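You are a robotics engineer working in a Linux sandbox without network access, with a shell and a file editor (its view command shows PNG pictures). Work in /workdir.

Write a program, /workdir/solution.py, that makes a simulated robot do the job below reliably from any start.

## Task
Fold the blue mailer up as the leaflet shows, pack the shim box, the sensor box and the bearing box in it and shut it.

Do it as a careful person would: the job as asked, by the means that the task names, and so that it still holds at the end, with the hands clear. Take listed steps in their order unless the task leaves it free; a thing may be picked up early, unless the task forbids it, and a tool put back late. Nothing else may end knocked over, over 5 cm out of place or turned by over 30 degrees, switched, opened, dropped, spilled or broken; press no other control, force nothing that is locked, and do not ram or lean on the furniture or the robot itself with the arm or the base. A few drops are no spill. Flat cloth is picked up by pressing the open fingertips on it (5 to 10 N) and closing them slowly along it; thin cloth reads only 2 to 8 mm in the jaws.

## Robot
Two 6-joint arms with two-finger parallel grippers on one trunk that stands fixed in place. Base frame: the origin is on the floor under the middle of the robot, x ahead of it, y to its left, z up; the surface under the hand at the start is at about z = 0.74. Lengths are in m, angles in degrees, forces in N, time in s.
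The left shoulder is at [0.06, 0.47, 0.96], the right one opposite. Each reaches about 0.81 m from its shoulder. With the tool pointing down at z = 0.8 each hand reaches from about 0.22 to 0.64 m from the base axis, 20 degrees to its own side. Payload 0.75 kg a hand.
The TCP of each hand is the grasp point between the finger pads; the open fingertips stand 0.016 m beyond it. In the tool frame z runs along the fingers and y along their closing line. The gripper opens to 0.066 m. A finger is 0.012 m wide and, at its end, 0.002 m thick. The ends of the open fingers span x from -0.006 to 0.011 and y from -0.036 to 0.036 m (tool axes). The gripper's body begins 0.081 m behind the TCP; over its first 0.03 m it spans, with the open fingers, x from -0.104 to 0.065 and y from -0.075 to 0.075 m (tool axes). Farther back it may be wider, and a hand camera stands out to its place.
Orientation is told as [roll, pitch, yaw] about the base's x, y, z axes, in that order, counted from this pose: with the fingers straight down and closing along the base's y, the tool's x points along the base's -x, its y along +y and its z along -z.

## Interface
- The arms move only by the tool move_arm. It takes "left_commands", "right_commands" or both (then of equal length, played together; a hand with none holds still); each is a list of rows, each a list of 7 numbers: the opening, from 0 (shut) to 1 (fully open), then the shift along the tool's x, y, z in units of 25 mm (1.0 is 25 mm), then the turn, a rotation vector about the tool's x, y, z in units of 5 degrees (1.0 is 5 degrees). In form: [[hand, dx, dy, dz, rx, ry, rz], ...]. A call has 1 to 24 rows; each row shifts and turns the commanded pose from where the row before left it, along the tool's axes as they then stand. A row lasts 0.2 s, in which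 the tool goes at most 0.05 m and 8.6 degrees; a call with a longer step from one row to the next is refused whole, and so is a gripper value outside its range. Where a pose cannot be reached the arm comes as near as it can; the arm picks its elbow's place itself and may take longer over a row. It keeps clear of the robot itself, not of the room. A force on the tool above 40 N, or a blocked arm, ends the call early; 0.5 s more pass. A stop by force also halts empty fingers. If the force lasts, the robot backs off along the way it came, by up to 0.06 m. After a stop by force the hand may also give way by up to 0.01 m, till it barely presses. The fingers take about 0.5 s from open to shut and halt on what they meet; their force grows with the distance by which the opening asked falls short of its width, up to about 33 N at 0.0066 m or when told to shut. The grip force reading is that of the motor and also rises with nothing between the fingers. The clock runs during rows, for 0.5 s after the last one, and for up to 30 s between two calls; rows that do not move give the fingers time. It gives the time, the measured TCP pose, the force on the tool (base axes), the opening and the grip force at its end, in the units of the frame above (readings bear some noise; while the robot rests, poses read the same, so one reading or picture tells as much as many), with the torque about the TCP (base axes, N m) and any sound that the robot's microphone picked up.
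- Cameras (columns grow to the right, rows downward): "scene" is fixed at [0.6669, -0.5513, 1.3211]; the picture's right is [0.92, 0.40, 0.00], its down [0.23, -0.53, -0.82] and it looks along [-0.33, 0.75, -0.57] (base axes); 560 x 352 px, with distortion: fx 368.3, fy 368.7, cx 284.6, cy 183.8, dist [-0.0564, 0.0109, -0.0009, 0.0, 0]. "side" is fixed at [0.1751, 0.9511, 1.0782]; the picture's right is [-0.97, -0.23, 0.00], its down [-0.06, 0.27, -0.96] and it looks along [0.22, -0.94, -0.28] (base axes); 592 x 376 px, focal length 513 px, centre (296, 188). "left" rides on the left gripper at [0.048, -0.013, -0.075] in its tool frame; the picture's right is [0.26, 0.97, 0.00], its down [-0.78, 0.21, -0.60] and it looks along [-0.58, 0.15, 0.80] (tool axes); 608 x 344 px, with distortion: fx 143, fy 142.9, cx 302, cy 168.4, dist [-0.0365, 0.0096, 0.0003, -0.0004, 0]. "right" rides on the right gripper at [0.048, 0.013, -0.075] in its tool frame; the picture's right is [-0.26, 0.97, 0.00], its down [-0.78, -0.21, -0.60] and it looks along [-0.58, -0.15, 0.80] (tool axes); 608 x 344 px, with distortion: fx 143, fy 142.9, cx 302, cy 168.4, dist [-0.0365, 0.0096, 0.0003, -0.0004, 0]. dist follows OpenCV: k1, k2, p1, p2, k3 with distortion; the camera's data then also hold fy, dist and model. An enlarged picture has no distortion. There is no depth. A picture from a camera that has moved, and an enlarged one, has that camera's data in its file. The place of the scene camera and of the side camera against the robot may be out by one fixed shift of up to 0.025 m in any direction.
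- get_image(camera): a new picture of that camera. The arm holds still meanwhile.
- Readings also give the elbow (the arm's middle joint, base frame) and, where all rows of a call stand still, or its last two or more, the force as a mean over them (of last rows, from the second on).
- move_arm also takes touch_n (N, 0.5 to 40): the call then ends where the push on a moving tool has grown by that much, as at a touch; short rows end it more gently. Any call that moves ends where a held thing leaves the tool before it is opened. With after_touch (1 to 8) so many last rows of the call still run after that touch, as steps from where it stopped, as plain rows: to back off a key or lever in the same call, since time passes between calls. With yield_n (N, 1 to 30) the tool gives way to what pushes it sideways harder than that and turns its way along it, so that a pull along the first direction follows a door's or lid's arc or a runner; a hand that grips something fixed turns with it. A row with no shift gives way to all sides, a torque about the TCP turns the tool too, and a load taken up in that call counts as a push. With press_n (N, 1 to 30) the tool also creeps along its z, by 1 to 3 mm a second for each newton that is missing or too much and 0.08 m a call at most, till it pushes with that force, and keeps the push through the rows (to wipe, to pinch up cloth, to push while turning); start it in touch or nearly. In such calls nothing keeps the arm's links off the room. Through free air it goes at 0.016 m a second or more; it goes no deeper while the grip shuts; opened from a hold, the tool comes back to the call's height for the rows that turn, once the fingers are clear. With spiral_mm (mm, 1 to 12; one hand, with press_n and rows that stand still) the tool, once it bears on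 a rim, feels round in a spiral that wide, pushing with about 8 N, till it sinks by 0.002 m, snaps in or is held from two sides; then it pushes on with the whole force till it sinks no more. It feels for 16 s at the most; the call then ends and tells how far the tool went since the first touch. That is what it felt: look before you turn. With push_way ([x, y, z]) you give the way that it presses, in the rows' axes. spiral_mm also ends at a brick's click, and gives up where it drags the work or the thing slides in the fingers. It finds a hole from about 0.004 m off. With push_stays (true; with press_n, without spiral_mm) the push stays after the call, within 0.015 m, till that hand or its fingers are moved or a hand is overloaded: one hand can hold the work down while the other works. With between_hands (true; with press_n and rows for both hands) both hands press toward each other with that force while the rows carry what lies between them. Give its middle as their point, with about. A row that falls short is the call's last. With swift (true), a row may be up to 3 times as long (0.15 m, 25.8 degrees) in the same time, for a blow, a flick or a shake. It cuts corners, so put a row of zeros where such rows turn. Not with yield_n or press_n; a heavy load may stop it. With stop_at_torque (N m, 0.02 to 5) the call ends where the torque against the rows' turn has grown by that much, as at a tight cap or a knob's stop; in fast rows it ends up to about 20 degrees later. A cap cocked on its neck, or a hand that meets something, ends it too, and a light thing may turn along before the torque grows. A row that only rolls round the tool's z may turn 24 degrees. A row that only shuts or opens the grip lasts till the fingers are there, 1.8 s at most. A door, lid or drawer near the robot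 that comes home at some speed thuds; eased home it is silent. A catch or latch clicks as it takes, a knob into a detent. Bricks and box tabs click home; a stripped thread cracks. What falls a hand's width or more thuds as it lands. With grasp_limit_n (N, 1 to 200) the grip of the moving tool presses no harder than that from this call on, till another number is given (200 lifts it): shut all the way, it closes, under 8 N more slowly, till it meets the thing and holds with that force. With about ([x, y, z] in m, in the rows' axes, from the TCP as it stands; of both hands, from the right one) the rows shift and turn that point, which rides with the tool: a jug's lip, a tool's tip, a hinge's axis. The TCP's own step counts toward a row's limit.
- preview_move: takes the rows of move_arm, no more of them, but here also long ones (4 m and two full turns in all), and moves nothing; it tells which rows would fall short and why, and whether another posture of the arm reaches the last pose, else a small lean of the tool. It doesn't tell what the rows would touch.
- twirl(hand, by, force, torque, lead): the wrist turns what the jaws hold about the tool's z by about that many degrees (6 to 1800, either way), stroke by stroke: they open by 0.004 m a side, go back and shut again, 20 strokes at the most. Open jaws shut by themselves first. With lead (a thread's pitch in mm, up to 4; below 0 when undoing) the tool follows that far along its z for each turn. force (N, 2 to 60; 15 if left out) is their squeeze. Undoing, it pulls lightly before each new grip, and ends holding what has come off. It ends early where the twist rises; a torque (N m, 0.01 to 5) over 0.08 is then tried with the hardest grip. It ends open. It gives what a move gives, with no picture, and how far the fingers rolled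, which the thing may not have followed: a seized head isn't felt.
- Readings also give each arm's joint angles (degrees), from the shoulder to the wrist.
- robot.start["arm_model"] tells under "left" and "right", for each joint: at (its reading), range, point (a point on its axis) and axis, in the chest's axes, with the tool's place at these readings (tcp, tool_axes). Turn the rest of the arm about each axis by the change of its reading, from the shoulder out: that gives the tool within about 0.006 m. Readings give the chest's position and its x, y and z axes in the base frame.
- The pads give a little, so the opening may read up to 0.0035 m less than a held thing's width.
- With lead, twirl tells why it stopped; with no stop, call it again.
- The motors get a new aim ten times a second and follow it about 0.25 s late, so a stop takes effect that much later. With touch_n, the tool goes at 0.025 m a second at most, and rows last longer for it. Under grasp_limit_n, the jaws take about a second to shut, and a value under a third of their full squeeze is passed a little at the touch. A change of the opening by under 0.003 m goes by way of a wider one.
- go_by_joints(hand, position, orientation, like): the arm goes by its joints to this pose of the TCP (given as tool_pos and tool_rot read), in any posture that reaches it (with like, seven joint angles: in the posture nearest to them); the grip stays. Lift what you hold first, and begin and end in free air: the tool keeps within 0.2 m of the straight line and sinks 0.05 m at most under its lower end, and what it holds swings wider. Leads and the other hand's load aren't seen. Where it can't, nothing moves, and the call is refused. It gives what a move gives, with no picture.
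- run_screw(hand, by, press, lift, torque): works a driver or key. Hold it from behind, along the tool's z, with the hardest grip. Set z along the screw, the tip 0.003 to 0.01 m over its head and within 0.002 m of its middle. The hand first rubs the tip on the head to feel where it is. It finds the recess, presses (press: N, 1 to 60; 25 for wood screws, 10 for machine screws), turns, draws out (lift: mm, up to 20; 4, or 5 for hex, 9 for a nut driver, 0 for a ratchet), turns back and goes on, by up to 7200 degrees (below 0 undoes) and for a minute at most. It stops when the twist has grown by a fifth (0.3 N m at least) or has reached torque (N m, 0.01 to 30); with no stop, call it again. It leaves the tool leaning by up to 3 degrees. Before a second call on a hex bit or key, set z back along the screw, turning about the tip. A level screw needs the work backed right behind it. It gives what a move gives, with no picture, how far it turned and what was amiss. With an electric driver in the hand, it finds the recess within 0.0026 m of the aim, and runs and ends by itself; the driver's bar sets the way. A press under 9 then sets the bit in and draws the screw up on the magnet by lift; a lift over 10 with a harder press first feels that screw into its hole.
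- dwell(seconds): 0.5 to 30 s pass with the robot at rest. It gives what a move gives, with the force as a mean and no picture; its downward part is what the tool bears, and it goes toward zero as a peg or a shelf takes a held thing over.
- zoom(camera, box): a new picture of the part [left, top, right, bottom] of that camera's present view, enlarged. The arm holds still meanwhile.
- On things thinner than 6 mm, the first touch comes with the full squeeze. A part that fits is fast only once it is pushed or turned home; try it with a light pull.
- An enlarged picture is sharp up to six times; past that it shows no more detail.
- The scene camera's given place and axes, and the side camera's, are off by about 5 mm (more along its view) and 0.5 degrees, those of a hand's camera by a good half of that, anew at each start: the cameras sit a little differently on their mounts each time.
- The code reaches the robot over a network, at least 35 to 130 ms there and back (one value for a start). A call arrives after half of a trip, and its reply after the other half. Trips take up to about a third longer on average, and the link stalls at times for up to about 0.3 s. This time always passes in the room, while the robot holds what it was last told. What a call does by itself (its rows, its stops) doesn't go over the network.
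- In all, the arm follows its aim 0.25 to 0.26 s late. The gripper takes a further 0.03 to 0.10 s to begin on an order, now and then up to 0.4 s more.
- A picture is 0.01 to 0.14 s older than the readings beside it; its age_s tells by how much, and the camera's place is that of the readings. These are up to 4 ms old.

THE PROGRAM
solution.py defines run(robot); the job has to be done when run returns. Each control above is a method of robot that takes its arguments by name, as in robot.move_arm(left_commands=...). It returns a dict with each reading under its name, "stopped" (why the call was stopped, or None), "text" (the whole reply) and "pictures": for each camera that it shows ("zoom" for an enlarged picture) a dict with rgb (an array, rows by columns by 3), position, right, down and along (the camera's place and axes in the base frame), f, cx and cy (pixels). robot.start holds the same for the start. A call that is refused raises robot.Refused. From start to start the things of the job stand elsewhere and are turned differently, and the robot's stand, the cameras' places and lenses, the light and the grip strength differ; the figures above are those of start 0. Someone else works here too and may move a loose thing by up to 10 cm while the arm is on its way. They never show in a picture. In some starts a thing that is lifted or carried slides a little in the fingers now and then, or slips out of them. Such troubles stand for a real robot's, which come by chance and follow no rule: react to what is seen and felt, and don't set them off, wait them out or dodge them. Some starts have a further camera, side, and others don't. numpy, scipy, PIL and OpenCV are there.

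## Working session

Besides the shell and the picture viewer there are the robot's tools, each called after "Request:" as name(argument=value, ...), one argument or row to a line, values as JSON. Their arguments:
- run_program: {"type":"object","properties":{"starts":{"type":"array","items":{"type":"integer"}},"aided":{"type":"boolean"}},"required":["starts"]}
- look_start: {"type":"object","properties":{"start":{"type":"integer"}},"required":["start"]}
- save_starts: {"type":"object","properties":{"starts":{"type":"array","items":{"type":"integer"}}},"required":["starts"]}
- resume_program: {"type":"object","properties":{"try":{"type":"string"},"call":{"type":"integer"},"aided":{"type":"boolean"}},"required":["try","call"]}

Start 0 reads:
clock: 0.0
left_tool_pos: [0.3604, 0.4206, 0.9724]
left_tool_rot: [0.2, 0.8, -0.1]
left_wrist_force: [0.2, 0.0, 0.0]
left_wrist_torque: [-0.02, -0.08, -0.03]
left_finger_gap: 0.0661
left_grip_force: 0.0
left_joint angles: [9.4, -7.1, 0.0, 115.1, -0.1, 72.8, 9.3]
left_elbow: [0.0819, 0.4661, 1.2649]
right_tool_pos: [0.2842, 0.0438, 0.9428]
right_tool_rot: [-0.9, 0.4, 0.3]
right_wrist_force: [-0.2, -1.2, -0.1]
right_wrist_torque: [0.03, 0.0, 0.01]
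right_finger_gap: 0.0661
right_grip_force: 0.0
right_joint angles: [66.4, 49.1, 0.0, 34.9, 0.1, 97.0, 66.1]
right_elbow: [0.1661, -0.226, 1.111]
chest position: [0.0, 0.0001, 0.96]
chest axes: [[1.0, 0.0, 0.0], [0.0, 1.0, 0.0], [0.0, 0.0, 1.0]]
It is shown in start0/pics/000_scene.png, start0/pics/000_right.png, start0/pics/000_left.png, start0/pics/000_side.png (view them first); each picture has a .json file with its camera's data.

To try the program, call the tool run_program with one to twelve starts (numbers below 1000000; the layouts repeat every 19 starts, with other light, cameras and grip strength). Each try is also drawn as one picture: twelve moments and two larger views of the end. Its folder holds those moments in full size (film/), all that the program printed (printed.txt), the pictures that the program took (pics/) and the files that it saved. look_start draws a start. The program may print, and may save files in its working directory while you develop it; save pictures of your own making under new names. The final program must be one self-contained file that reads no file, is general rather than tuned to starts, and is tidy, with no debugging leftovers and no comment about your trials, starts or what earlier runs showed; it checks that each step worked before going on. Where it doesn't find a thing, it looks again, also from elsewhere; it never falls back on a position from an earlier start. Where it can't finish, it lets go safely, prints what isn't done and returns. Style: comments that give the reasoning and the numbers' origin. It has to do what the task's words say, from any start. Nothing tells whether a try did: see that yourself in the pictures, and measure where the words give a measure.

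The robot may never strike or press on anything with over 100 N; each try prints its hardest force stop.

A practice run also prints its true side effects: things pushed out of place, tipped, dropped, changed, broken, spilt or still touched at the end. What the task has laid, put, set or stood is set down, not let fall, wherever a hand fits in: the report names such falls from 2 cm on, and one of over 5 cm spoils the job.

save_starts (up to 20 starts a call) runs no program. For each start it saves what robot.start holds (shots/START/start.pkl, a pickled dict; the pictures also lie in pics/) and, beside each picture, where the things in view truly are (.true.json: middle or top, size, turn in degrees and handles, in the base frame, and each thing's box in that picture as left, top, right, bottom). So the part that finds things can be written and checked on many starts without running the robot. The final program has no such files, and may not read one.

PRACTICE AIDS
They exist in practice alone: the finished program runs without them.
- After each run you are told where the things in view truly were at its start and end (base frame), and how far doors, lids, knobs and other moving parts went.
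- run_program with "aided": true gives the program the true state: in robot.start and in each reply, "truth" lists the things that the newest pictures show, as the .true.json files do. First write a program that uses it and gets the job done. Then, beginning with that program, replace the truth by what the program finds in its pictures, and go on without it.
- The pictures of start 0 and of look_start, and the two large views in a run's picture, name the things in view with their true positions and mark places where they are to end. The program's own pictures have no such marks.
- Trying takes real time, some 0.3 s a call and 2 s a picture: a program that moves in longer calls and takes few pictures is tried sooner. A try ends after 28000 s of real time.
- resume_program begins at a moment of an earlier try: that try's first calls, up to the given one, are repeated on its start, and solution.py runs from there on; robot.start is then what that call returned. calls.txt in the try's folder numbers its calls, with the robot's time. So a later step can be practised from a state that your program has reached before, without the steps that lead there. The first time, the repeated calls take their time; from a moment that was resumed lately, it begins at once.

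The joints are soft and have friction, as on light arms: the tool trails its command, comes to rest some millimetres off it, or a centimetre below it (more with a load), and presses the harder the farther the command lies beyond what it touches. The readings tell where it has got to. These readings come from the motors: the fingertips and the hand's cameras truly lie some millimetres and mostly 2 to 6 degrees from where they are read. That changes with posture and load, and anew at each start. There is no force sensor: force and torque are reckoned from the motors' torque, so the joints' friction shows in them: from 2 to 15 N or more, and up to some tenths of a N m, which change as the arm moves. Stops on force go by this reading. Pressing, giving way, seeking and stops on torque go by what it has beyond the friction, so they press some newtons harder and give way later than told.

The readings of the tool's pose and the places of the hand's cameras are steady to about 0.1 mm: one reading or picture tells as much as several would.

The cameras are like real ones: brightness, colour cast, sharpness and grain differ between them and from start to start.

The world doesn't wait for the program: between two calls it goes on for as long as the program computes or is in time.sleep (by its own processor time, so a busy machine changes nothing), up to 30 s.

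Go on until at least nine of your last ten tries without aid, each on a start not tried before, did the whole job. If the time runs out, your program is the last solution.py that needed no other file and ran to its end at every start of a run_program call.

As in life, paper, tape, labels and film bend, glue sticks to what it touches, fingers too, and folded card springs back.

```bash
cd /workdir; ls -laR . | head -50; cat start0/pics/*.json; nproc; free -g; python3 --version
```

```text
.:
total 16
drwxr-xr-x  4 agent agent 4096 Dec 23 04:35 .
drwxr-xr-x 22 root  root  4096 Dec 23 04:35 ..
drwxr-xr-x  2 agent agent 4096 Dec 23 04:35 pics
drwxr-xr-x  3 agent agent 4096 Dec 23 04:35 start0

./pics:
total 8
drwxr-xr-x 2 agent agent 4096 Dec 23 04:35 .
drwxr-xr-x 4 agent agent 4096 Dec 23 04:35 ..

./start0:
total 12
drwxr-xr-x 3 agent agent 4096 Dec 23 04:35 .
drwxr-xr-x 4 agent agent 4096 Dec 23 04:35 ..
drwxr-xr-x 2 agent agent 4096 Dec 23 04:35 pics

./start0/pics:
total 1232
drwxr-xr-x 2 agent agent   4096 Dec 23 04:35 .
drwxr-xr-x 3 agent agent   4096 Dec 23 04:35 ..
-rw-r--r-- 1 agent agent    276 Jan  1  1970 000_left.json
-rw-r--r-- 1 agent agent 278541 Jan  1  1970 000_left.png
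-rw-r--r-- 1 agent agent    277 Jan  1  1970 000_right.json
-rw-r--r-- 1 agent agent 338081 Jan  1  1970 000_right.png
-rw-r--r-- 1 agent agent    274 Jan  1  1970 000_scene.json
-rw-r--r-- 1 agent agent 273618 Jan  1  1970 000_scene.png
-rw-r--r-- 1 agent agent    199 Jan  1  1970 000_side.json
-rw-r--r-- 1 agent agent 338895 Jan  1  1970 000_side.png
{"position": [0.3138, 0.4088, 1.0477], "right": [-0.2541, 0.9672, 0.0063], "down": [0.7841, 0.2022, 0.5868], "along": [0.5662, 0.154, -0.8098], "f": 143.0, "cx": 302.0, "cy": 168.4, "fy": 142.9, "dist": [-0.0365, 0.0096, 0.0003, -0.0004, 0], "model": "radial", "age_s": 0.028}{"position": [0.2374, 0.058, 1.0168], "right": [0.2512, 0.9677, -0.0185], "down": [0.7812, -0.1915, 0.5943], "along": [0.5716, -0.1637, -0.804], "f": 143.0, "cx": 302.0, "cy": 168.4, "fy": 142.9, "dist": [-0.0365, 0.0096, 0.0003, -0.0004, 0], "model": "radial", "age_s": 0.036}{"position": [0.6669, -0.5513, 1.3211], "right": [0.9168, 0.3993, 0.0], "down": [0.2294, -0.5267, -0.8185], "along": [-0.3269, 0.7504, -0.5745], "f": 368.3, "cx": 284.6, "cy": 183.8, "fy": 368.7, "dist": [-0.0564, 0.0109, -0.0009, 0.0, 0], "model": "radial", "age_s": 0.028}{"position": [0.1751, 0.9511, 1.0782], "right": [-0.9732, -0.2298, 0.0], "down": [-0.0632, 0.2678, -0.9614], "along": [0.2209, -0.9357, -0.2752], "f": 512.9, "cx": 296.0, "cy": 188.0, "age_s": 0.024}2
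               total        used        free      shared  buff/cache   available
Mem:               3           0           3           0           0           3
Swap:              0           0           0
Python 3.13.15
```

View /workdir/start0/pics/000_scene.png

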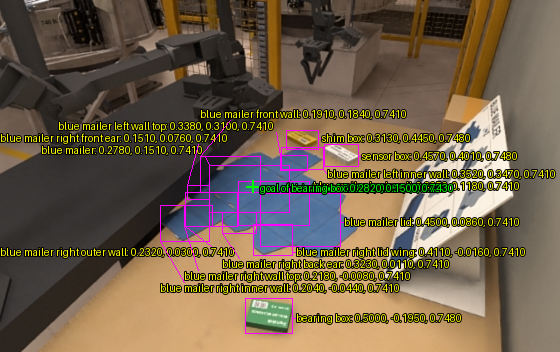

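View /workdir/start0/pics/000_right.png

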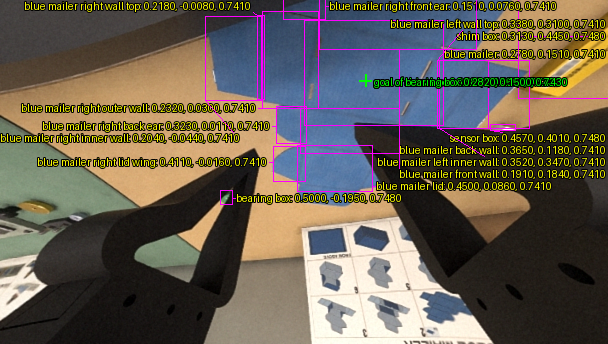

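View /workdir/start0/pics/000_left.png

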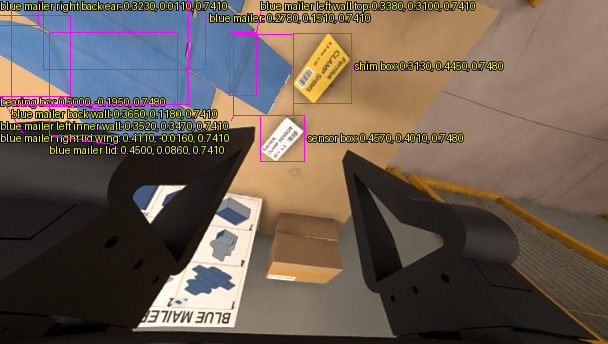

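View /workdir/start0/pics/000_side.png

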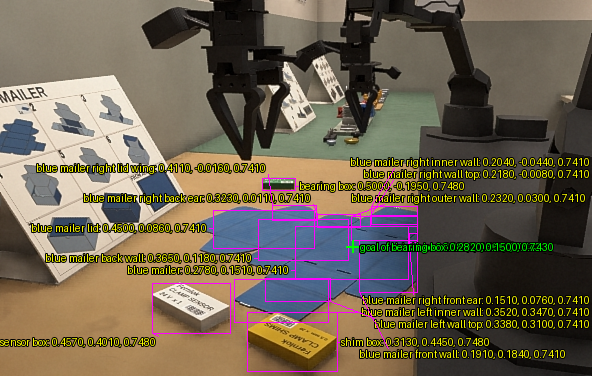

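Request:
save_starts(
  starts=[0,1,2,3,4,5,6,7,8,9,10,11,12,13,14,15,16,17,18],
)

```text
shots/0: start.pkl, pics/000_scene.true.json, pics/000_right.true.json, pics/000_left.true.json, pics/000_side.true.json
shots/1: start.pkl, pics/000_scene.true.json, pics/000_right.true.json, pics/000_left.true.json, pics/000_side.true.json
shots/2: start.pkl, pics/000_scene.true.json, pics/000_right.true.json, pics/000_left.true.json, pics/000_side.true.json
shots/3: start.pkl, pics/000_scene.true.json, pics/000_right.true.json, pics/000_left.true.json, pics/000_side.true.json
shots/4: start.pkl, pics/000_scene.true.json, pics/000_right.true.json, pics/000_left.true.json, pics/000_side.true.json
shots/5: start.pkl, pics/000_scene.true.json, pics/000_right.true.json, pics/000_left.true.json, pics/000_side.true.json
shots/6: start.pkl, pics/000_scene.true.json, pics/000_right.true.json, pics/000_left.true.json, pics/000_side.true.json
shots/7: start.pkl, pics/000_scene.true.json, pics/000_right.true.json, pics/000_left.true.json, pics/000_side.true.json
shots/8: start.pkl, pics/000_scene.true.json, pics/000_right.true.json, pics/000_left.true.json, pics/000_side.true.json
shots/9: start.pkl, pics/000_scene.true.json, pics/000_right.true.json, pics/000_left.true.json, pics/000_side.true.json
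shots/10: start.pkl, pics/000_scene.true.json, pics/000_right.true.json, pics/000_left.true.json, pics/000_side.true.json
shots/11: start.pkl, pics/000_scene.true.json, pics/000_right.true.json, pics/000_left.true.json, pics/000_side.true.json
shots/12: start.pkl, pics/000_scene.true.json, pics/000_right.true.json, pics/000_left.true.json, pics/000_side.true.json
shots/13: start.pkl, pics/000_scene.true.json, pics/000_right.true.json, pics/000_left.true.json, pics/000_side.true.json
shots/14: start.pkl, pics/000_scene.true.json, pics/000_right.true.json, pics/000_left.true.json, pics/000_side.true.json
shots/15: start.pkl, pics/000_scene.true.json, pics/000_right.true.json, pics/000_left.true.json, pics/000_side.true.json
shots/16: start.pkl, pics/000_scene.true.json, pics/000_right.true.json, pics/000_left.true.json, pics/000_side.true.json
shots/17: start.pkl, pics/000_scene.true.json, pics/000_right.true.json, pics/000_left.true.json, pics/000_side.true.json
shots/18: start.pkl, pics/000_scene.true.json, pics/000_right.true.json, pics/000_left.true.json, pics/000_side.true.json
```

```bash
cd /workdir; ls shots/0 shots/0/pics; cat shots/0/pics/000_scene.true.json; echo; python3 -c "
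import pickle,pprint
s=pickle.load(open('shots/0/start.pkl','rb'))
for k,v in s.items():
    if k=='pictures':
        for c,p in v.items():
            print(c,{a:(b if a!='rgb' else b.shape) for a,b in p.items()})
    else:
        print(k); pprint.pprint(v,width=200)
"; pip list 2>/dev/null
```

```text
shots/0:
pics
start.pkl

shots/0/pics:
000_left.json
000_left.png
000_left.true.json
000_right.json
000_right.png
000_right.true.json
000_scene.json
000_scene.png
000_scene.true.json
000_side.json
000_side.png
000_side.true.json
{"time_s": 0.0, "things": [{"name": "blue mailer", "centre": [0.278, 0.151, 0.741], "size": [0.186, 0.113, 0.003], "yaw": -111.0, "tilt": 0, "foot_top_z": [0.74, 0.743], "box": [209, 165, 289, 212]}, {"name": "shim box", "centre": [0.313, 0.445, 0.748], "size": [0.09, 0.052, 0.016], "yaw": -25.0, "tilt": 0, "foot_top_z": [0.74, 0.756], "box": [286, 130, 318, 149]}, {"name": "blue mailer inside", "top": [0.282, 0.15, 0.743], "size": [0.142, 0.086], "yaw": -111.0}, {"name": "sensor box", "centre": [0.457, 0.401, 0.748], "size": [0.1, 0.046, 0.017], "yaw": 153.0, "tilt": 0, "foot_top_z": [0.74, 0.757], "box": [324, 144, 358, 166]}, {"name": "bearing box", "centre": [0.5, -0.195, 0.748], "size": [0.075, 0.05, 0.016], "yaw": -167.0, "tilt": 0, "foot_top_z": [0.74, 0.756], "box": [245, 298, 292, 333]}, {"name": "blue mailer right outer wall", "centre": [0.232, 0.03, 0.741], "moves": "turns", "axis": [-0.93, 0.36, 0.0], "pivot": [0.245, 0.064, 0.741], "now": -0.0, "shut_open": [90.0, 0.0], "box": [185, 192, 237, 226]}, {"name": "blue mailer right back ear", "centre": [0.323, 0.011, 0.741], "handles": [[0.312, -0.006, 0.741]], "moves": "turns", "axis": [-0.93, 0.36, 0.0], "pivot": [0.334, 0.034, 0.741], "now": 0.0, "shut_open": [90.0, 0.0], "box": [222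, 212, 256, 233]}, {"name": "blue mailer right wall top", "centre": [0.218, -0.008, 0.741], "moves": "turns", "axis": [-0.93, 0.36, 0.0], "pivot": [0.219, -0.004, 0.741], "now": 0.0, "shut_open": [90.0, 0.0], "box": [184, 205, 212, 226]}, {"name": "blue mailer back wall", "centre": [0.365, 0.118, 0.741], "moves": "turns", "axis": [-0.36, -0.93, 0.0], "pivot": [0.331, 0.131, 0.741], "now": -0.0, "shut_open": [90.0, 0.0], "box": [238, 181, 309, 225]}, {"name": "blue mailer right inner wall", "centre": [0.204, -0.044, 0.741], "handles": [[0.194, -0.071, 0.741]], "moves": "turns", "axis": [-0.93, 0.36, 0.0], "pivot": [0.217, -0.011, 0.741], "now": 0.0, "shut_open": [90.0, 0.0], "box": [160, 205, 209, 241]}, {"name": "blue mailer right front ear", "centre": [0.151, 0.076, 0.741], "handles": [[0.148, 0.057, 0.741]], "moves": "turns", "axis": [-0.93, 0.36, 0.0], "pivot": [0.158, 0.1, 0.741], "now": -0.0, "shut_open": [90.0, 0.0], "box": [187, 185, 209, 199]}, {"name": "blue mailer left inner wall", "centre": [0.352, 0.347, 0.741], "handles": [[0.362, 0.373, 0.741]], "moves": "turns", "axis": [0.93, -0.36, 0.0], "pivot": [0.34, 0.313, 0.741], "now": 0.0, "shut_open": [90.0, 0.0], "box": [281, 147, 323, 169]}, {"name": "blue mailer right lid wing", "centre": [0.411, -0.016, 0.741], "handles": [[0.411, -0.047, 0.741]], "moves": "turns", "axis": [-0.93, 0.36, 0.0], "pivot": [0.42, 0.009, 0.741], "now": 0.0, "shut_open": [90.0, 0.0], "box": [253, 224, 292, 255]}, {"name": "blue mailer left wall top", "centre": [0.338, 0.31, 0.741], "moves": "turns", "axis": [0.93, -0.36, 0.0], "pivot": [0.337, 0.307, 0.741], "now": 0.0, "shut_open": [90.0, 0.0], "box": [280, 155, 307, 170]}, {"name": "blue mailer front wall", "centre": [0.191, 0.184, 0.741], "moves": "turns", "axis": [0.36, 0.93, 0.0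], "pivot": [0.225, 0.171, 0.741], "now": -0.0, "shut_open": [90.0, 0.0], "box": [200, 156, 260, 192]}, {"name": "blue mailer lid", "centre": [0.45, 0.086, 0.741], "moves": "turns", "axis": [-0.36, -0.93, 0.0], "pivot": [0.399, 0.105, 0.741], "now": -0.0, "shut_open": [90.0, 0.0], "box": [260, 193, 340, 246]}]}
stopped
None
text
('clock: 0.0\n'
 'left_tool_pos: [0.3604, 0.4206, 0.9724]\n'
 'left_tool_rot: [0.2, 0.8, -0.1]\n'
 'left_wrist_force: [0.2, 0.0, 0.0]\n'
 'left_wrist_torque: [-0.02, -0.08, -0.03]\n'
 'left_finger_gap: 0.0661\n'
 'left_grip_force: 0.0\n'
 'left_joint angles: [9.4, -7.1, 0.0, 115.1, -0.1, 72.8, 9.3]\n'
 'left_elbow: [0.0819, 0.4661, 1.2649]\n'
 'right_tool_pos: [0.2842, 0.0438, 0.9428]\n'
 'right_tool_rot: [-0.9, 0.4, 0.3]\n'
 'right_wrist_force: [-0.2, -1.2, -0.1]\n'
 'right_wrist_torque: [0.03, 0.0, 0.01]\n'
 'right_finger_gap: 0.0661\n'
 'right_grip_force: 0.0\n'
 'right_joint angles: [66.4, 49.1, 0.0, 34.9, 0.1, 97.0, 66.1]\n'
 'right_elbow: [0.1661, -0.226, 1.111]\n'
 'chest position: [0.0, 0.0001, 0.96]\n'
 'chest axes: [[1.0, 0.0, 0.0], [0.0, 1.0, 0.0], [0.0, 0.0, 1.0]]')
clock
0.0
left_tool_pos
[0.3604, 0.4206, 0.9724]
left_tool_rot
[0.2, 0.8, -0.1]
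left_wrist_force
[0.2, 0.0, 0.0]
left_wrist_torque
[-0.02, -0.08, -0.03]
left_finger_gap
0.0661
left_grip_force
0.0
left_joint angles
[9.4, -7.1, 0.0, 115.1, -0.1, 72.8, 9.3]
left_elbow
[0.0819, 0.4661, 1.2649]
right_tool_pos
[0.2842, 0.0438, 0.9428]
right_tool_rot
[-0.9, 0.4, 0.3]
right_wrist_force
[-0.2, -1.2, -0.1]
right_wrist_torque
[0.03, 0.0, 0.01]
right_finger_gap
0.0661
right_grip_force
0.0
right_joint angles
[66.4, 49.1, 0.0, 34.9, 0.1, 97.0, 66.1]
right_elbow
[0.1661, -0.226, 1.111]
chest position
[0.0, 0.0001, 0.96]
chest axes
[[1.0, 0.0, 0.0], [0.0, 1.0, 0.0], [0.0, 0.0, 1.0]]
scene {'position': array([ 0.6669, -0.5513,  1.3211]), 'right': array([0.9168, 0.3993, 0.    ]), 'down': array([ 0.2294, -0.5267, -0.8185]), 'along': array([-0.3269,  0.7504, -0.5745]), 'f': 368.3, 'cx': 284.6, 'cy': 183.8, 'fy': 368.7, 'dist': array([-0.0564,  0.0109, -0.0009,  0.    ,  0.    ]), 'model': 'radial', 'age_s': 0.028, 'rgb': (352, 560, 3)}
right {'position': array([0.2374, 0.058 , 1.0168]), 'right': array([ 0.2512,  0.9677, -0.0185]), 'down': array([ 0.7812, -0.1915,  0.5943]), 'along': array([ 0.5716, -0.1637, -0.804 ]), 'f': 143.0, 'cx': 302.0, 'cy': 168.4, 'fy': 142.9, 'dist': array([-0.0365,  0.0096,  0.0003, -0.0004,  0.    ]), 'model': 'radial', 'age_s': 0.036, 'rgb': (344, 608, 3)}
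left {'position': array([0.3138, 0.4088, 1.0477]), 'right': array([-0.2541,  0.9672,  0.0063]), 'down': array([0.7841, 0.2022, 0.5868]), 'along': array([ 0.5662,  0.154 , -0.8098]), 'f': 143.0, 'cx': 302.0, 'cy': 168.4, 'fy': 142.9, 'dist': array([-0.0365,  0.0096,  0.0003, -0.0004,  0.    ]), 'model': 'radial', 'age_s': 0.028, 'rgb': (344, 608, 3)}
side {'position': array([0.1751, 0.9511, 1.0782]), 'right': array([-0.9732, -0.2298,  0.    ]), 'down': array([-0.0632,  0.2678, -0.9614]), 'along': array([ 0.2209, -0.9357, -0.2752]), 'f': 512.9, 'cx': 296.0, 'cy': 188.0, 'age_s': 0.024, 'rgb': (376, 592, 3)}
arm_model
{'left': {'at': [9.39, -7.05, 0.0, 115.13, -0.06, 72.79, 9.25],
          'axis': [[0.0, 0.0, -1.0], [0.1631, 0.9866, 0.0], [0.0, 0.0, 0.0], [0.1631, 0.9866, 0.0], [-0.9379, 0.1551, 0.3103], [0.1634, 0.9866, 0.001], [0.0147, -0.0035, 0.9999]],
          'point': [[0.06, 0.47, -0.048], [0.06, 0.47, 0.0], [0.06, 0.47, 0.0], [0.082, 0.4664, 0.305], [0.2696, 0.4354, 0.243], [0.3633, 0.4198, 0.212], [0.3618, 0.4202, 0.1072]],
          'range': [[-175.0, 175.0], [-104.0, 70.0], [0.0, 0.0], [2.0, 178.0], [-175.0, 175.0], [-105.0, 126.0], [-175.0, 175.0]],
          'slides': [False, False, False, False, False, False, False],
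          'tcp': [0.3605, 0.4205, 0.0122],
          'tool_axes': [[-0.9999, 0.0019, 0.0139], [0.0019, 1.0, 0.0034], [-0.0139, 0.0035, -0.9999]]},
 'right': {'at': [66.41, 49.15, 0.0, 34.86, 0.05, 97.04, 66.1],
           'axis': [[0.0, 0.0, 1.0], [-0.9164, 0.4002, 0.0], [0.0, 0.0, 0.0], [-0.9164, 0.4002, 0.0], [0.398, 0.9114, 0.1043], [-0.9165, 0.4001, 0.0009], [-0.0082, -0.0164, -0.9998]],
           'point': [[0.06, -0.47, -0.0481], [0.06, -0.47, 0.0], [0.06, -0.47, 0.0], [0.1664, -0.2263, 0.1512], [0.246, -0.0441, 0.1721], [0.2858, 0.0471, 0.1825], [0.2849, 0.0454, 0.0778]],
           'range': [[-175.0, 175.0], [-104.0, 70.0], [0.0, 0.0], [2.0, 178.0], [-175.0, 175.0], [-105.0, 126.0], [-175.0, 175.0]],
           'slides': [False, False, False, False, False, False, False],
           'tcp': [0.2842, 0.0438, -0.0172],
           'tool_axes': [[-1.0, -0.0047, 0.0075], [-0.0048, 0.9999, -0.0164], [-0.0074, -0.0164, -0.9998]]}}
```

```bash
cd /workdir; python3 -c "
import pickle,json,glob,numpy as np
for s in range(19):
    st=pickle.load(open(f'shots/{s}/start.pkl','rb'))
    th={}
    for f in glob.glob(f'shots/{s}/pics/*.true.json'):
        for t in json.load(open(f))['things']: th[t['name']]=t
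    print(s, list(st['pictures']), 'L',st['left_tool_pos'],'R',st['right_tool_pos'], 'chest',st['chest position'], st['arm_model']['left']['point'][1],st['arm_model']['right']['point'][1])
    for n,t in th.items():
        if 'size' in t: print('    ',n,t.get('centre',t.get('top')),t['size'],t['yaw'])
    print('    scene',st['pictures']['scene']['position'],st['pictures']['scene']['f'],st['pictures']['scene']['rgb'].shape,st['pictures']['left']['f'],st['pictures']['left']['rgb'].shape)
"; python3 -c "import cv2,scipy,numpy,PIL;print(cv2.__version__,scipy.__version__,numpy.__version__,PIL.__version__)"; python3 -c "import matplotlib"; python3 -c "import mujoco"
```

```text
0 ['scene', 'right', 'left', 'side'] L [0.3604, 0.4206, 0.9724] R [0.2842, 0.0438, 0.9428] chest [0.0, 0.0001, 0.96] [0.06, 0.47, 0.0] [0.06, -0.47, 0.0]
     blue mailer [0.278, 0.151, 0.741] [0.186, 0.113, 0.003] -111.0
     shim box [0.313, 0.445, 0.748] [0.09, 0.052, 0.016] -25.0
     blue mailer inside [0.282, 0.15, 0.743] [0.142, 0.086] -111.0
     sensor box [0.457, 0.401, 0.748] [0.1, 0.046, 0.017] 153.0
     bearing box [0.5, -0.195, 0.748] [0.075, 0.05, 0.016] -167.0
    scene [ 0.6669 -0.5513  1.3211] 368.3 (352, 560, 3) 143.0 (344, 608, 3)
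1 ['scene', 'right', 'left', 'side'] L [0.365, 0.2815, 0.9783] R [0.3327, -0.1169, 1.0344] chest [0.0002, -0.0001, 0.9601] [0.06, 0.47, 0.0] [0.06, -0.47, 0.0]
     blue mailer [0.298, -0.024, 0.741] [0.186, 0.113, 0.003] -61.0
     shim box [0.337, 0.45, 0.748] [0.09, 0.052, 0.016] 135.0
     blue mailer inside [0.301, -0.022, 0.743] [0.142, 0.086] -61.0
     sensor box [0.496, 0.313, 0.748] [0.1, 0.046, 0.017] 99.0
     bearing box [0.226, -0.379, 0.748] [0.075, 0.05, 0.016] 143.0
    scene [ 0.1194 -0.781   1.3946] 370.4 (352, 560, 3) 143.0 (344, 608, 3)
2 ['scene', 'right', 'left', 'side'] L [0.3098, 0.1698, 1.0506] R [0.2804, -0.0669, 1.0691] chest [0.0001, -0.0002, 0.9602] [0.06, 0.47, 0.0] [0.06, -0.47, 0.0]
     blue mailer [0.242, 0.035, 0.741] [0.186, 0.113, 0.003] -90.0
     shim box [0.231, 0.36, 0.748] [0.09, 0.052, 0.016] 98.0
     blue mailer inside [0.246, 0.035, 0.743] [0.142, 0.086] -90.0
     sensor box [0.465, 0.265, 0.748] [0.1, 0.046, 0.017] 146.0
     bearing box [0.4, -0.411, 0.748] [0.075, 0.05, 0.016] -59.0
    scene [ 0.6797 -0.4068  1.6754] 331.9 (352, 560, 3) 143.0 (344, 608, 3)
3 ['scene', 'right', 'left', 'side'] L [0.3893, 0.3487, 1.0045] R [0.3476, -0.056, 0.9917] chest [-0.0, 0.0002, 0.9601] [0.06, 0.47, 0.0] [0.06, -0.47, 0.0]
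     blue mailer [0.298, 0.039, 0.741] [0.186, 0.113, 0.003] -104.0
     shim box [0.271, 0.462, 0.748] [0.09, 0.052, 0.016] -147.0
     blue mailer inside [0.301, 0.038, 0.743] [0.142, 0.086] -104.0
     sensor box [0.504, 0.224, 0.748] [0.1, 0.046, 0.017] -7.0
     bearing box [0.38, -0.288, 0.748] [0.075, 0.05, 0.016] 25.0
    scene [ 0.5945 -0.5211  1.5555] 346.8 (352, 560, 3) 143.0 (344, 608, 3)
4 ['scene', 'right', 'left', 'side'] L [0.3161, 0.3342, 1.0246] R [0.3474, -0.0542, 1.004] chest [-0.0, 0.0001, 0.9599] [0.06, 0.47, 0.0] [0.06, -0.47, 0.0]
     blue mailer [0.326, 0.052, 0.741] [0.186, 0.113, 0.003] -102.0
     shim box [0.288, 0.431, 0.748] [0.09, 0.052, 0.016] 56.0
     blue mailer inside [0.33, 0.052, 0.743] [0.142, 0.086] -102.0
     sensor box [0.512, 0.355, 0.748] [0.1, 0.046, 0.017] 133.0
     bearing box [0.477, -0.179, 0.748] [0.075, 0.05, 0.016] 53.0
    scene [0.0843 1.0374 1.6865] 461.5 (352, 560, 3) 143.0 (344, 608, 3)
5 ['scene', 'right', 'left', 'side'] L [0.3256, 0.1377, 1.0488] R [0.3193, -0.151, 1.0234] chest [-0.0001, 0.0001, 0.96] [0.06, 0.47, 0.0] [0.06, -0.47, 0.0]
     blue mailer [0.325, -0.038, 0.741] [0.186, 0.113, 0.003] -90.0
     shim box [0.286, 0.31, 0.748] [0.09, 0.052, 0.016] -30.0
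     blue mailer inside [0.329, -0.038, 0.743] [0.142, 0.086] -90.0
     sensor box [0.487, 0.288, 0.748] [0.1, 0.046, 0.017] -142.0
     bearing box [0.262, -0.357, 0.748] [0.075, 0.05, 0.016] -35.0
    scene [0.2202 0.6295 1.528 ] 354.5 (352, 560, 3) 143.0 (344, 608, 3)
6 ['scene', 'right', 'left', 'side'] L [0.4123, 0.3614, 1.0731] R [0.2862, -0.0326, 1.0395] chest [0.0001, -0.0001, 0.96] [0.06, 0.47, 0.0] [0.06, -0.47, 0.0]
     blue mailer [0.28, 0.01, 0.741] [0.186, 0.113, 0.003] -52.0
     shim box [0.302, 0.397, 0.748] [0.09, 0.052, 0.016] -137.0
     blue mailer inside [0.283, 0.012, 0.743] [0.142, 0.086] -52.0
     sensor box [0.461, 0.358, 0.748] [0.1, 0.046, 0.017] -9.0
     bearing box [0.351, -0.33, 0.748] [0.075, 0.05, 0.016] -135.0
    scene [ 0.6804 -0.756   1.8082] 461.5 (352, 560, 3) 143.0 (344, 608, 3)
7 ['scene', 'right', 'left', 'side'] L [0.4199, 0.3389, 1.0444] R [0.3501, -0.0392, 1.0075] chest [-0.0, -0.0001, 0.9599] [0.06, 0.47, 0.0] [0.06, -0.47, 0.0]
     blue mailer [0.264, 0.054, 0.741] [0.186, 0.113, 0.003] -97.0
     shim box [0.346, 0.429, 0.748] [0.09, 0.052, 0.016] 47.0
     blue mailer inside [0.268, 0.053, 0.743] [0.142, 0.086] -97.0
     sensor box [0.46, 0.252, 0.748] [0.1, 0.046, 0.017] -44.0
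     bearing box [0.443, -0.397, 0.748] [0.075, 0.05, 0.016] -105.0
    scene [ 0.6579 -0.8323  1.7894] 415.1 (352, 560, 3) 143.0 (344, 608, 3)
8 ['scene', 'right', 'left', 'side'] L [0.3743, 0.2804, 1.0545] R [0.3492, -0.0448, 0.9867] chest [-0.0002, -0.0, 0.9599] [0.06, 0.47, 0.0] [0.06, -0.47, 0.0]
     blue mailer [0.263, 0.025, 0.741] [0.186, 0.113, 0.003] -97.0
     shim box [0.214, 0.327, 0.748] [0.09, 0.052, 0.016] -70.0
     blue mailer inside [0.267, 0.025, 0.743] [0.142, 0.086] -97.0
     sensor box [0.433, 0.343, 0.748] [0.1, 0.046, 0.017] -59.0
     bearing box [0.274, -0.344, 0.748] [0.075, 0.05, 0.016] -130.0
    scene [ 0.0499 -0.4609  1.6341] 341.8 (352, 560, 3) 143.0 (344, 608, 3)
9 ['scene', 'right', 'left', 'side'] L [0.321, 0.3598, 1.0014] R [0.2873, -0.0254, 1.072] chest [0.0, -0.0001, 0.96] [0.06, 0.47, 0.0] [0.06, -0.47, 0.0]
     blue mailer [0.295, 0.095, 0.741] [0.186, 0.113, 0.003] -102.0
     shim box [0.322, 0.478, 0.748] [0.09, 0.052, 0.016] -82.0
     blue mailer inside [0.299, 0.094, 0.743] [0.142, 0.086] -102.0
     sensor box [0.51, 0.31, 0.748] [0.1, 0.046, 0.017] 103.0
     bearing box [0.255, -0.241, 0.748] [0.075, 0.05, 0.016] 24.0
    scene [-0.1464 -0.4418  1.9545] 461.5 (352, 560, 3) 143.0 (344, 608, 3)
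10 ['scene', 'right', 'left', 'side'] L [0.3349, 0.1112, 1.0456] R [0.4729, -0.3343, 0.9726] chest [-0.0001, 0.0, 0.96] [0.06, 0.47, 0.0] [0.06, -0.47, 0.0]
     blue mailer [0.262, -0.091, 0.741] [0.186, 0.113, 0.003] -84.0
     shim box [0.484, 0.121, 0.748] [0.09, 0.052, 0.016] 169.0
     blue mailer inside [0.266, -0.09, 0.743] [0.142, 0.086] -84.0
     sensor box [0.269, 0.253, 0.748] [0.1, 0.046, 0.017] 75.0
     bearing box [0.501, -0.428, 0.748] [0.075, 0.05, 0.016] 77.0
    scene [0.2507 0.6195 1.4076] 404.8 (352, 560, 3) 143.0 (344, 608, 3)
11 ['scene', 'right', 'left', 'side'] L [0.3599, 0.278, 1.0591] R [0.3483, -0.052, 1.0011] chest [0.0002, -0.0001, 0.9599] [0.06, 0.47, 0.0] [0.06, -0.47, 0.0]
     blue mailer [0.292, 0.05, 0.741] [0.186, 0.113, 0.003] -93.0
     shim box [0.455, 0.315, 0.748] [0.09, 0.052, 0.016] -59.0
     blue mailer inside [0.296, 0.05, 0.743] [0.142, 0.086] -93.0
     sensor box [0.325, 0.497, 0.748] [0.1, 0.046, 0.017] 96.0
     bearing box [0.261, -0.254, 0.748] [0.075, 0.05, 0.016] -100.0
    scene [0.2044 0.7032 1.6123] 321.7 (352, 560, 3) 143.0 (344, 608, 3)
12 ['scene', 'right', 'left', 'side'] L [0.3537, 0.4574, 1.0009] R [0.2886, 0.0071, 1.0389] chest [-0.0, -0.0, 0.9599] [0.06, 0.47, 0.0] [0.06, -0.47, 0.0]
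     blue mailer [0.238, 0.156, 0.741] [0.186, 0.113, 0.003] -77.0
     shim box [0.516, 0.374, 0.748] [0.09, 0.052, 0.016] -112.0
     blue mailer inside [0.242, 0.157, 0.743] [0.142, 0.086] -77.0
     sensor box [0.324, 0.417, 0.748] [0.1, 0.046, 0.017] 104.0
     bearing box [0.242, -0.336, 0.748] [0.075, 0.05, 0.016] 69.0
    scene [ 0.7159 -0.7048  1.8559] 461.5 (352, 560, 3) 143.0 (344, 608, 3)
13 ['scene', 'right', 'left', 'side'] L [0.3357, 0.3987, 1.0669] R [0.2859, 0.0333, 0.943] chest [-0.0, 0.0, 0.9601] [0.06, 0.47, 0.0] [0.06, -0.47, 0.0]
     blue mailer [0.287, 0.149, 0.741] [0.186, 0.113, 0.003] -118.0
     shim box [0.273, 0.468, 0.748] [0.09, 0.052, 0.016] -91.0
     blue mailer inside [0.291, 0.147, 0.743] [0.142, 0.086] -118.0
     sensor box [0.353, 0.472, 0.748] [0.1, 0.046, 0.017] 90.0
     bearing box [0.491, -0.213, 0.748] [0.075, 0.05, 0.016] 172.0
    scene [ 0.7331 -0.4063  1.5158] 351.6 (352, 560, 3) 143.0 (344, 608, 3)
14 ['scene', 'right', 'left', 'side'] L [0.3855, 0.2837, 1.0087] R [0.3362, -0.1044, 0.9741] chest [-0.0, -0.0, 0.9601] [0.06, 0.47, 0.0] [0.06, -0.47, 0.0]
     blue mailer [0.338, 0.041, 0.741] [0.186, 0.113, 0.003] -99.0
     shim box [0.336, 0.375, 0.748] [0.09, 0.052, 0.016] -79.0
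     blue mailer inside [0.342, 0.04, 0.743] [0.142, 0.086] -99.0
     sensor box [0.517, 0.32, 0.748] [0.1, 0.046, 0.017] -60.0
     bearing box [0.523, -0.359, 0.748] [0.075, 0.05, 0.016] -116.0
    scene [-0.0537  1.0014  1.5426] 461.5 (352, 560, 3) 143.0 (344, 608, 3)
15 ['scene', 'right', 'left', 'side'] L [0.3832, 0.2497, 1.0656] R [0.3406, -0.0894, 1.0058] chest [0.0001, -0.0001, 0.9602] [0.06, 0.47, 0.0] [0.06, -0.47, 0.0]
     blue mailer [0.299, 0.033, 0.741] [0.186, 0.113, 0.003] -93.0
     shim box [0.495, 0.265, 0.748] [0.09, 0.052, 0.016] 76.0
     blue mailer inside [0.303, 0.033, 0.743] [0.142, 0.086] -93.0
     sensor box [0.241, 0.386, 0.748] [0.1, 0.046, 0.017] -3.0
     bearing box [0.371, -0.341, 0.748] [0.075, 0.05, 0.016] 90.0
    scene [-0.1691 -0.5849  1.8341] 461.5 (352, 560, 3) 143.0 (344, 608, 3)
16 ['scene', 'right', 'left', 'side'] L [0.3966, 0.2375, 1.0223] R [0.3436, -0.0788, 0.9882] chest [0.0, -0.0003, 0.9599] [0.06, 0.47, 0.0] [0.06, -0.47, 0.0]
     blue mailer [0.25, 0.0, 0.741] [0.186, 0.113, 0.003] -94.0
     shim box [0.283, 0.337, 0.748] [0.09, 0.052, 0.016] 78.0
     blue mailer inside [0.254, -0.001, 0.743] [0.142, 0.086] -94.0
     sensor box [0.451, 0.325, 0.748] [0.1, 0.046, 0.017] -135.0
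     bearing box [0.303, -0.337, 0.748] [0.075, 0.05, 0.016] 179.0
    scene [ 0.3343 -0.6602  1.4779] 345.8 (352, 560, 3) 143.0 (344, 608, 3)
17 ['scene', 'right', 'left', 'side'] L [0.3668, 0.199, 1.032] R [0.3897, -0.1471, 0.945] chest [-0.0001, -0.0001, 0.96] [0.06, 0.47, 0.0] [0.06, -0.47, 0.0]
     blue mailer [0.325, 0.024, 0.741] [0.186, 0.113, 0.003] -119.0
     shim box [0.375, 0.316, 0.748] [0.09, 0.052, 0.016] 27.0
     blue mailer inside [0.329, 0.022, 0.743] [0.142, 0.086] -119.0
     sensor box [0.57, 0.266, 0.748] [0.1, 0.046, 0.017] 93.0
     bearing box [0.338, -0.41, 0.748] [0.075, 0.05, 0.016] 19.0
    scene [-0.3081 -0.7247  2.2567] 461.5 (352, 560, 3) 143.0 (344, 608, 3)
18 ['scene', 'right', 'left', 'side'] L [0.4008, 0.208, 0.9674] R [0.2739, -0.0912, 1.0557] chest [-0.0003, -0.0002, 0.9599] [0.06, 0.47, 0.0] [0.06, -0.47, 0.0]
     blue mailer [0.314, -0.028, 0.741] [0.186, 0.113, 0.003] -107.0
     shim box [0.276, 0.217, 0.748] [0.09, 0.052, 0.016] -167.0
     blue mailer inside [0.318, -0.029, 0.743] [0.142, 0.086] -107.0
     sensor box [0.442, 0.291, 0.748] [0.1, 0.046, 0.017] 47.0
     bearing box [0.443, -0.356, 0.748] [0.075, 0.05, 0.016] -94.0
    scene [0.0093 0.3362 1.604 ] 356.6 (352, 560, 3) 143.0 (344, 608, 3)
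4.12.0 1.16.1 2.3.5 12.3.0Traceback (most recent call last):
  File "<string>", line 1, in <module>
    import matplotlib
ModuleNotFoundError: No module named 'matplotlib'
```

```bash
cd /workdir; mkdir -p v; python3 -c "
import pickle,cv2,numpy as np
ims=[]
for s in range(19):
    st=pickle.load(open(f'shots/{s}/start.pkl','rb'))
    im=cv2.resize(st['pictures']['scene']['rgb'],(480,300))[:,:,::-1].copy()
    cv2.putText(im,str(s),(5,25),0,0.8,(0,255,255),2)
    ims.append(im)
ims.append(ims[0]*0)
cv2.imwrite('v/scenes.png',np.vstack([np.hstack(ims[i*4:i*4+4]) for i in range(5)]))
"
```

```text
(no output)
```

View /workdir/v/scenes.png

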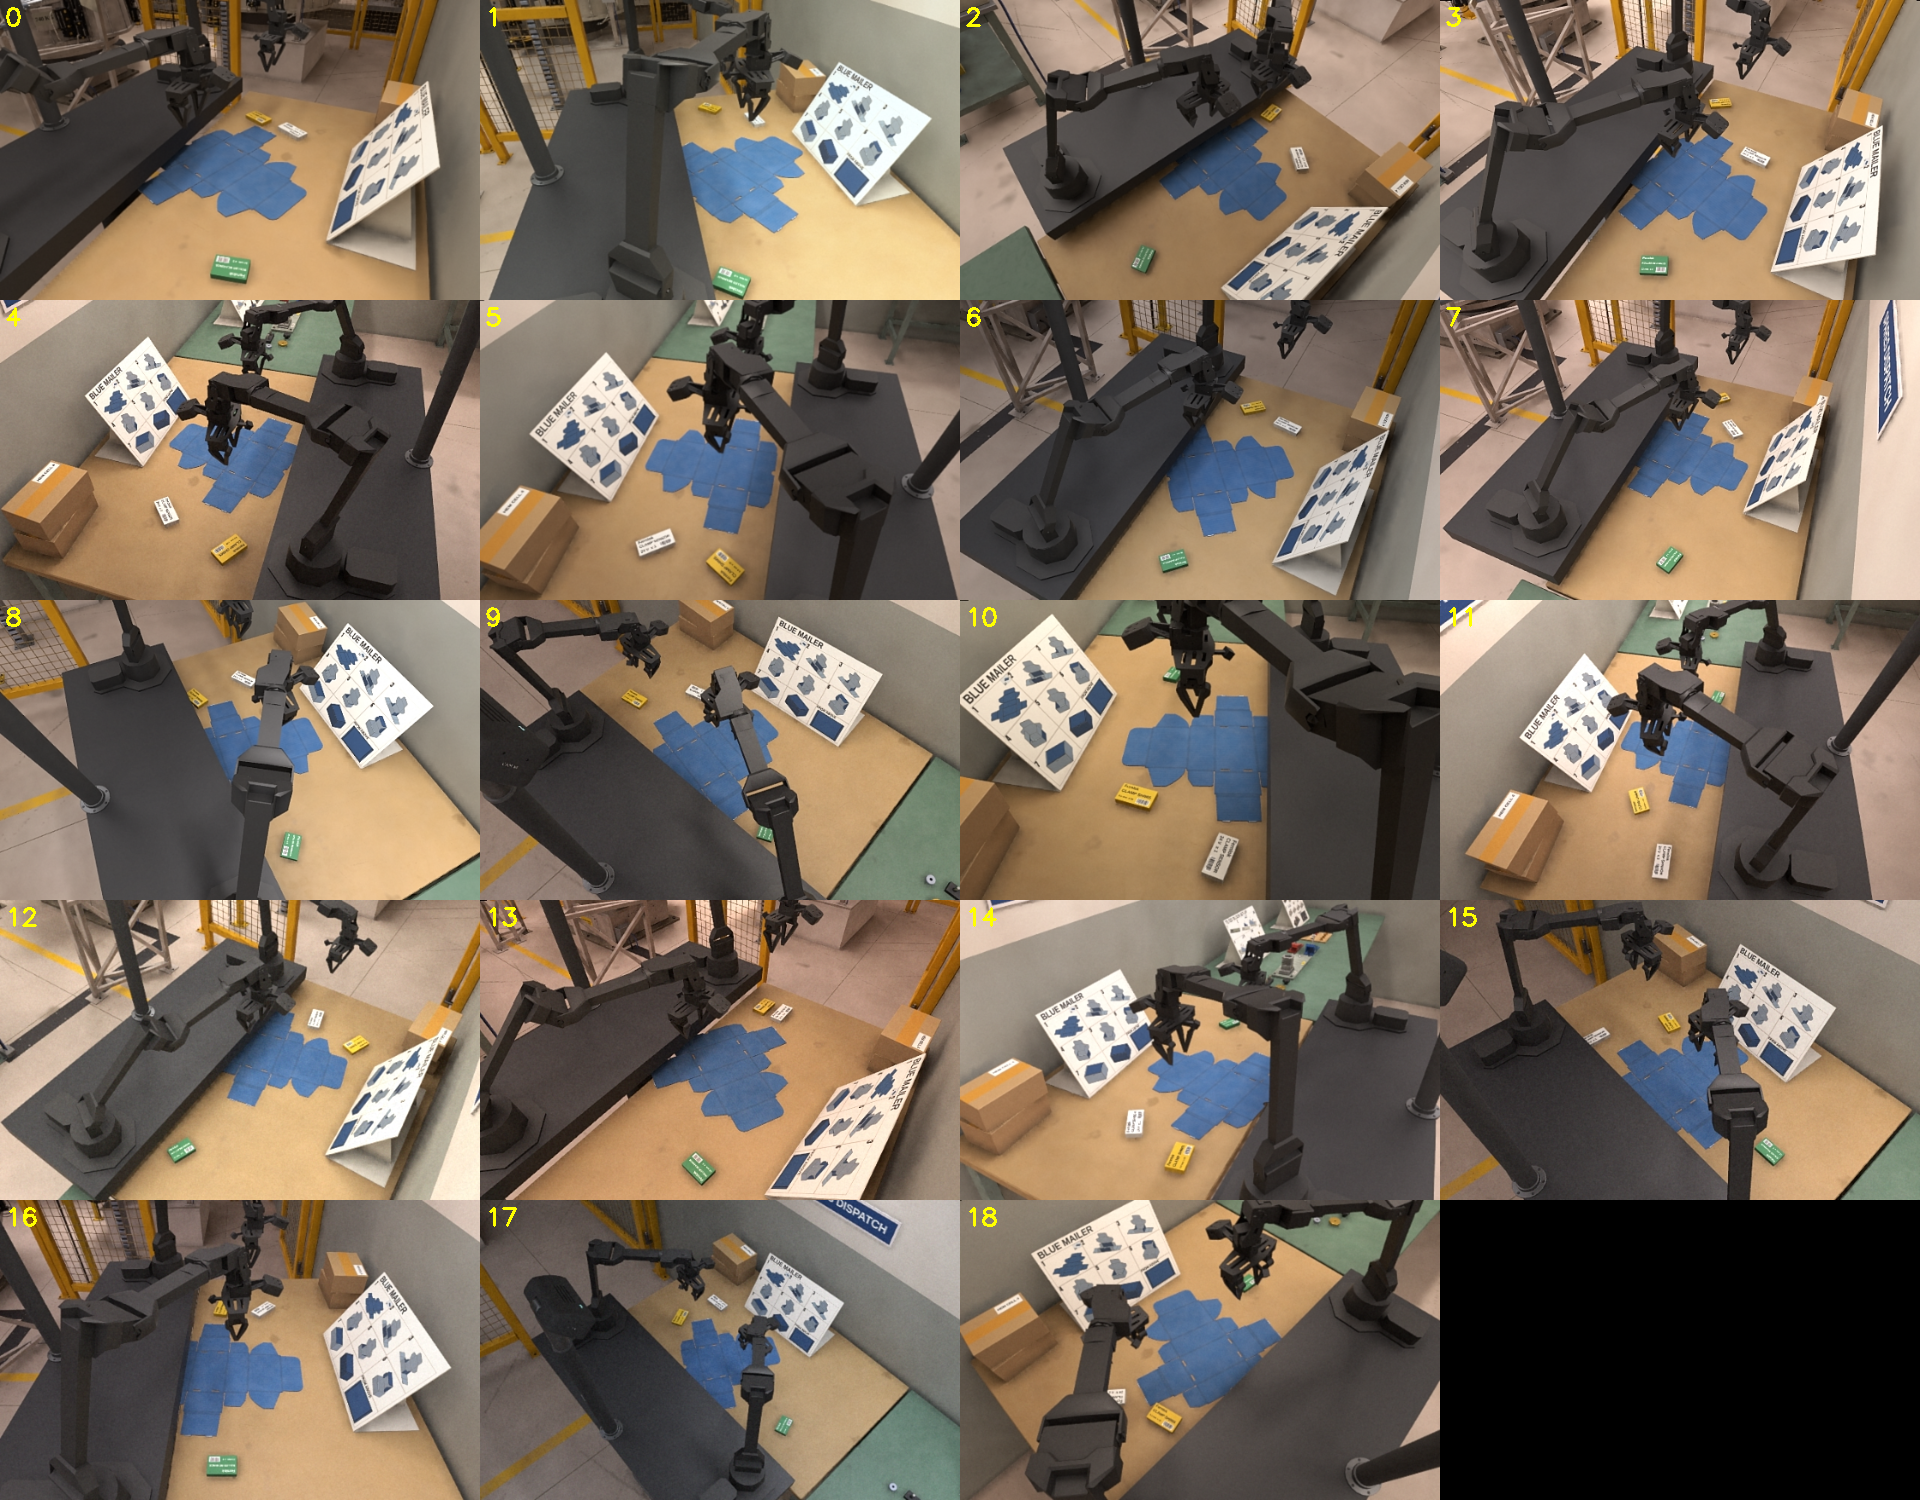

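```bash
cd /workdir; cat > solution.py <<'EOF'
import numpy as np, json
def run(robot):
    print([a for a in dir(robot) if not a.startswith('__')])
    print(json.dumps(robot.start.get('truth'), default=str))
    r=robot.zoom(camera='scene', box=[360,60,540,250])
    print(r['text'])
    print({k:v for k,v in r['pictures']['zoom'].items() if k!='rgb'}, r['pictures']['zoom']['rgb'].shape)
    for b in ([385,90,465,150],[430,110,510,170],[370,130,450,190],[410,150,490,210],[390,180,470,240],[460,130,540,190]):
        robot.zoom(camera='scene', box=b)
    robot.zoom(camera='scene', box=[230,140,390,280])
    r=robot.get_image(camera='left')
    print(r['text'])
    r=robot.move_arm(left_commands=[[1,0,0,-1,0,0,0]]*2)
    print(r['text']); print(r.keys(), r['pictures'].keys())
    print(json.dumps(r.get('truth'), default=str))
EOF
```

```text
(no output)
```

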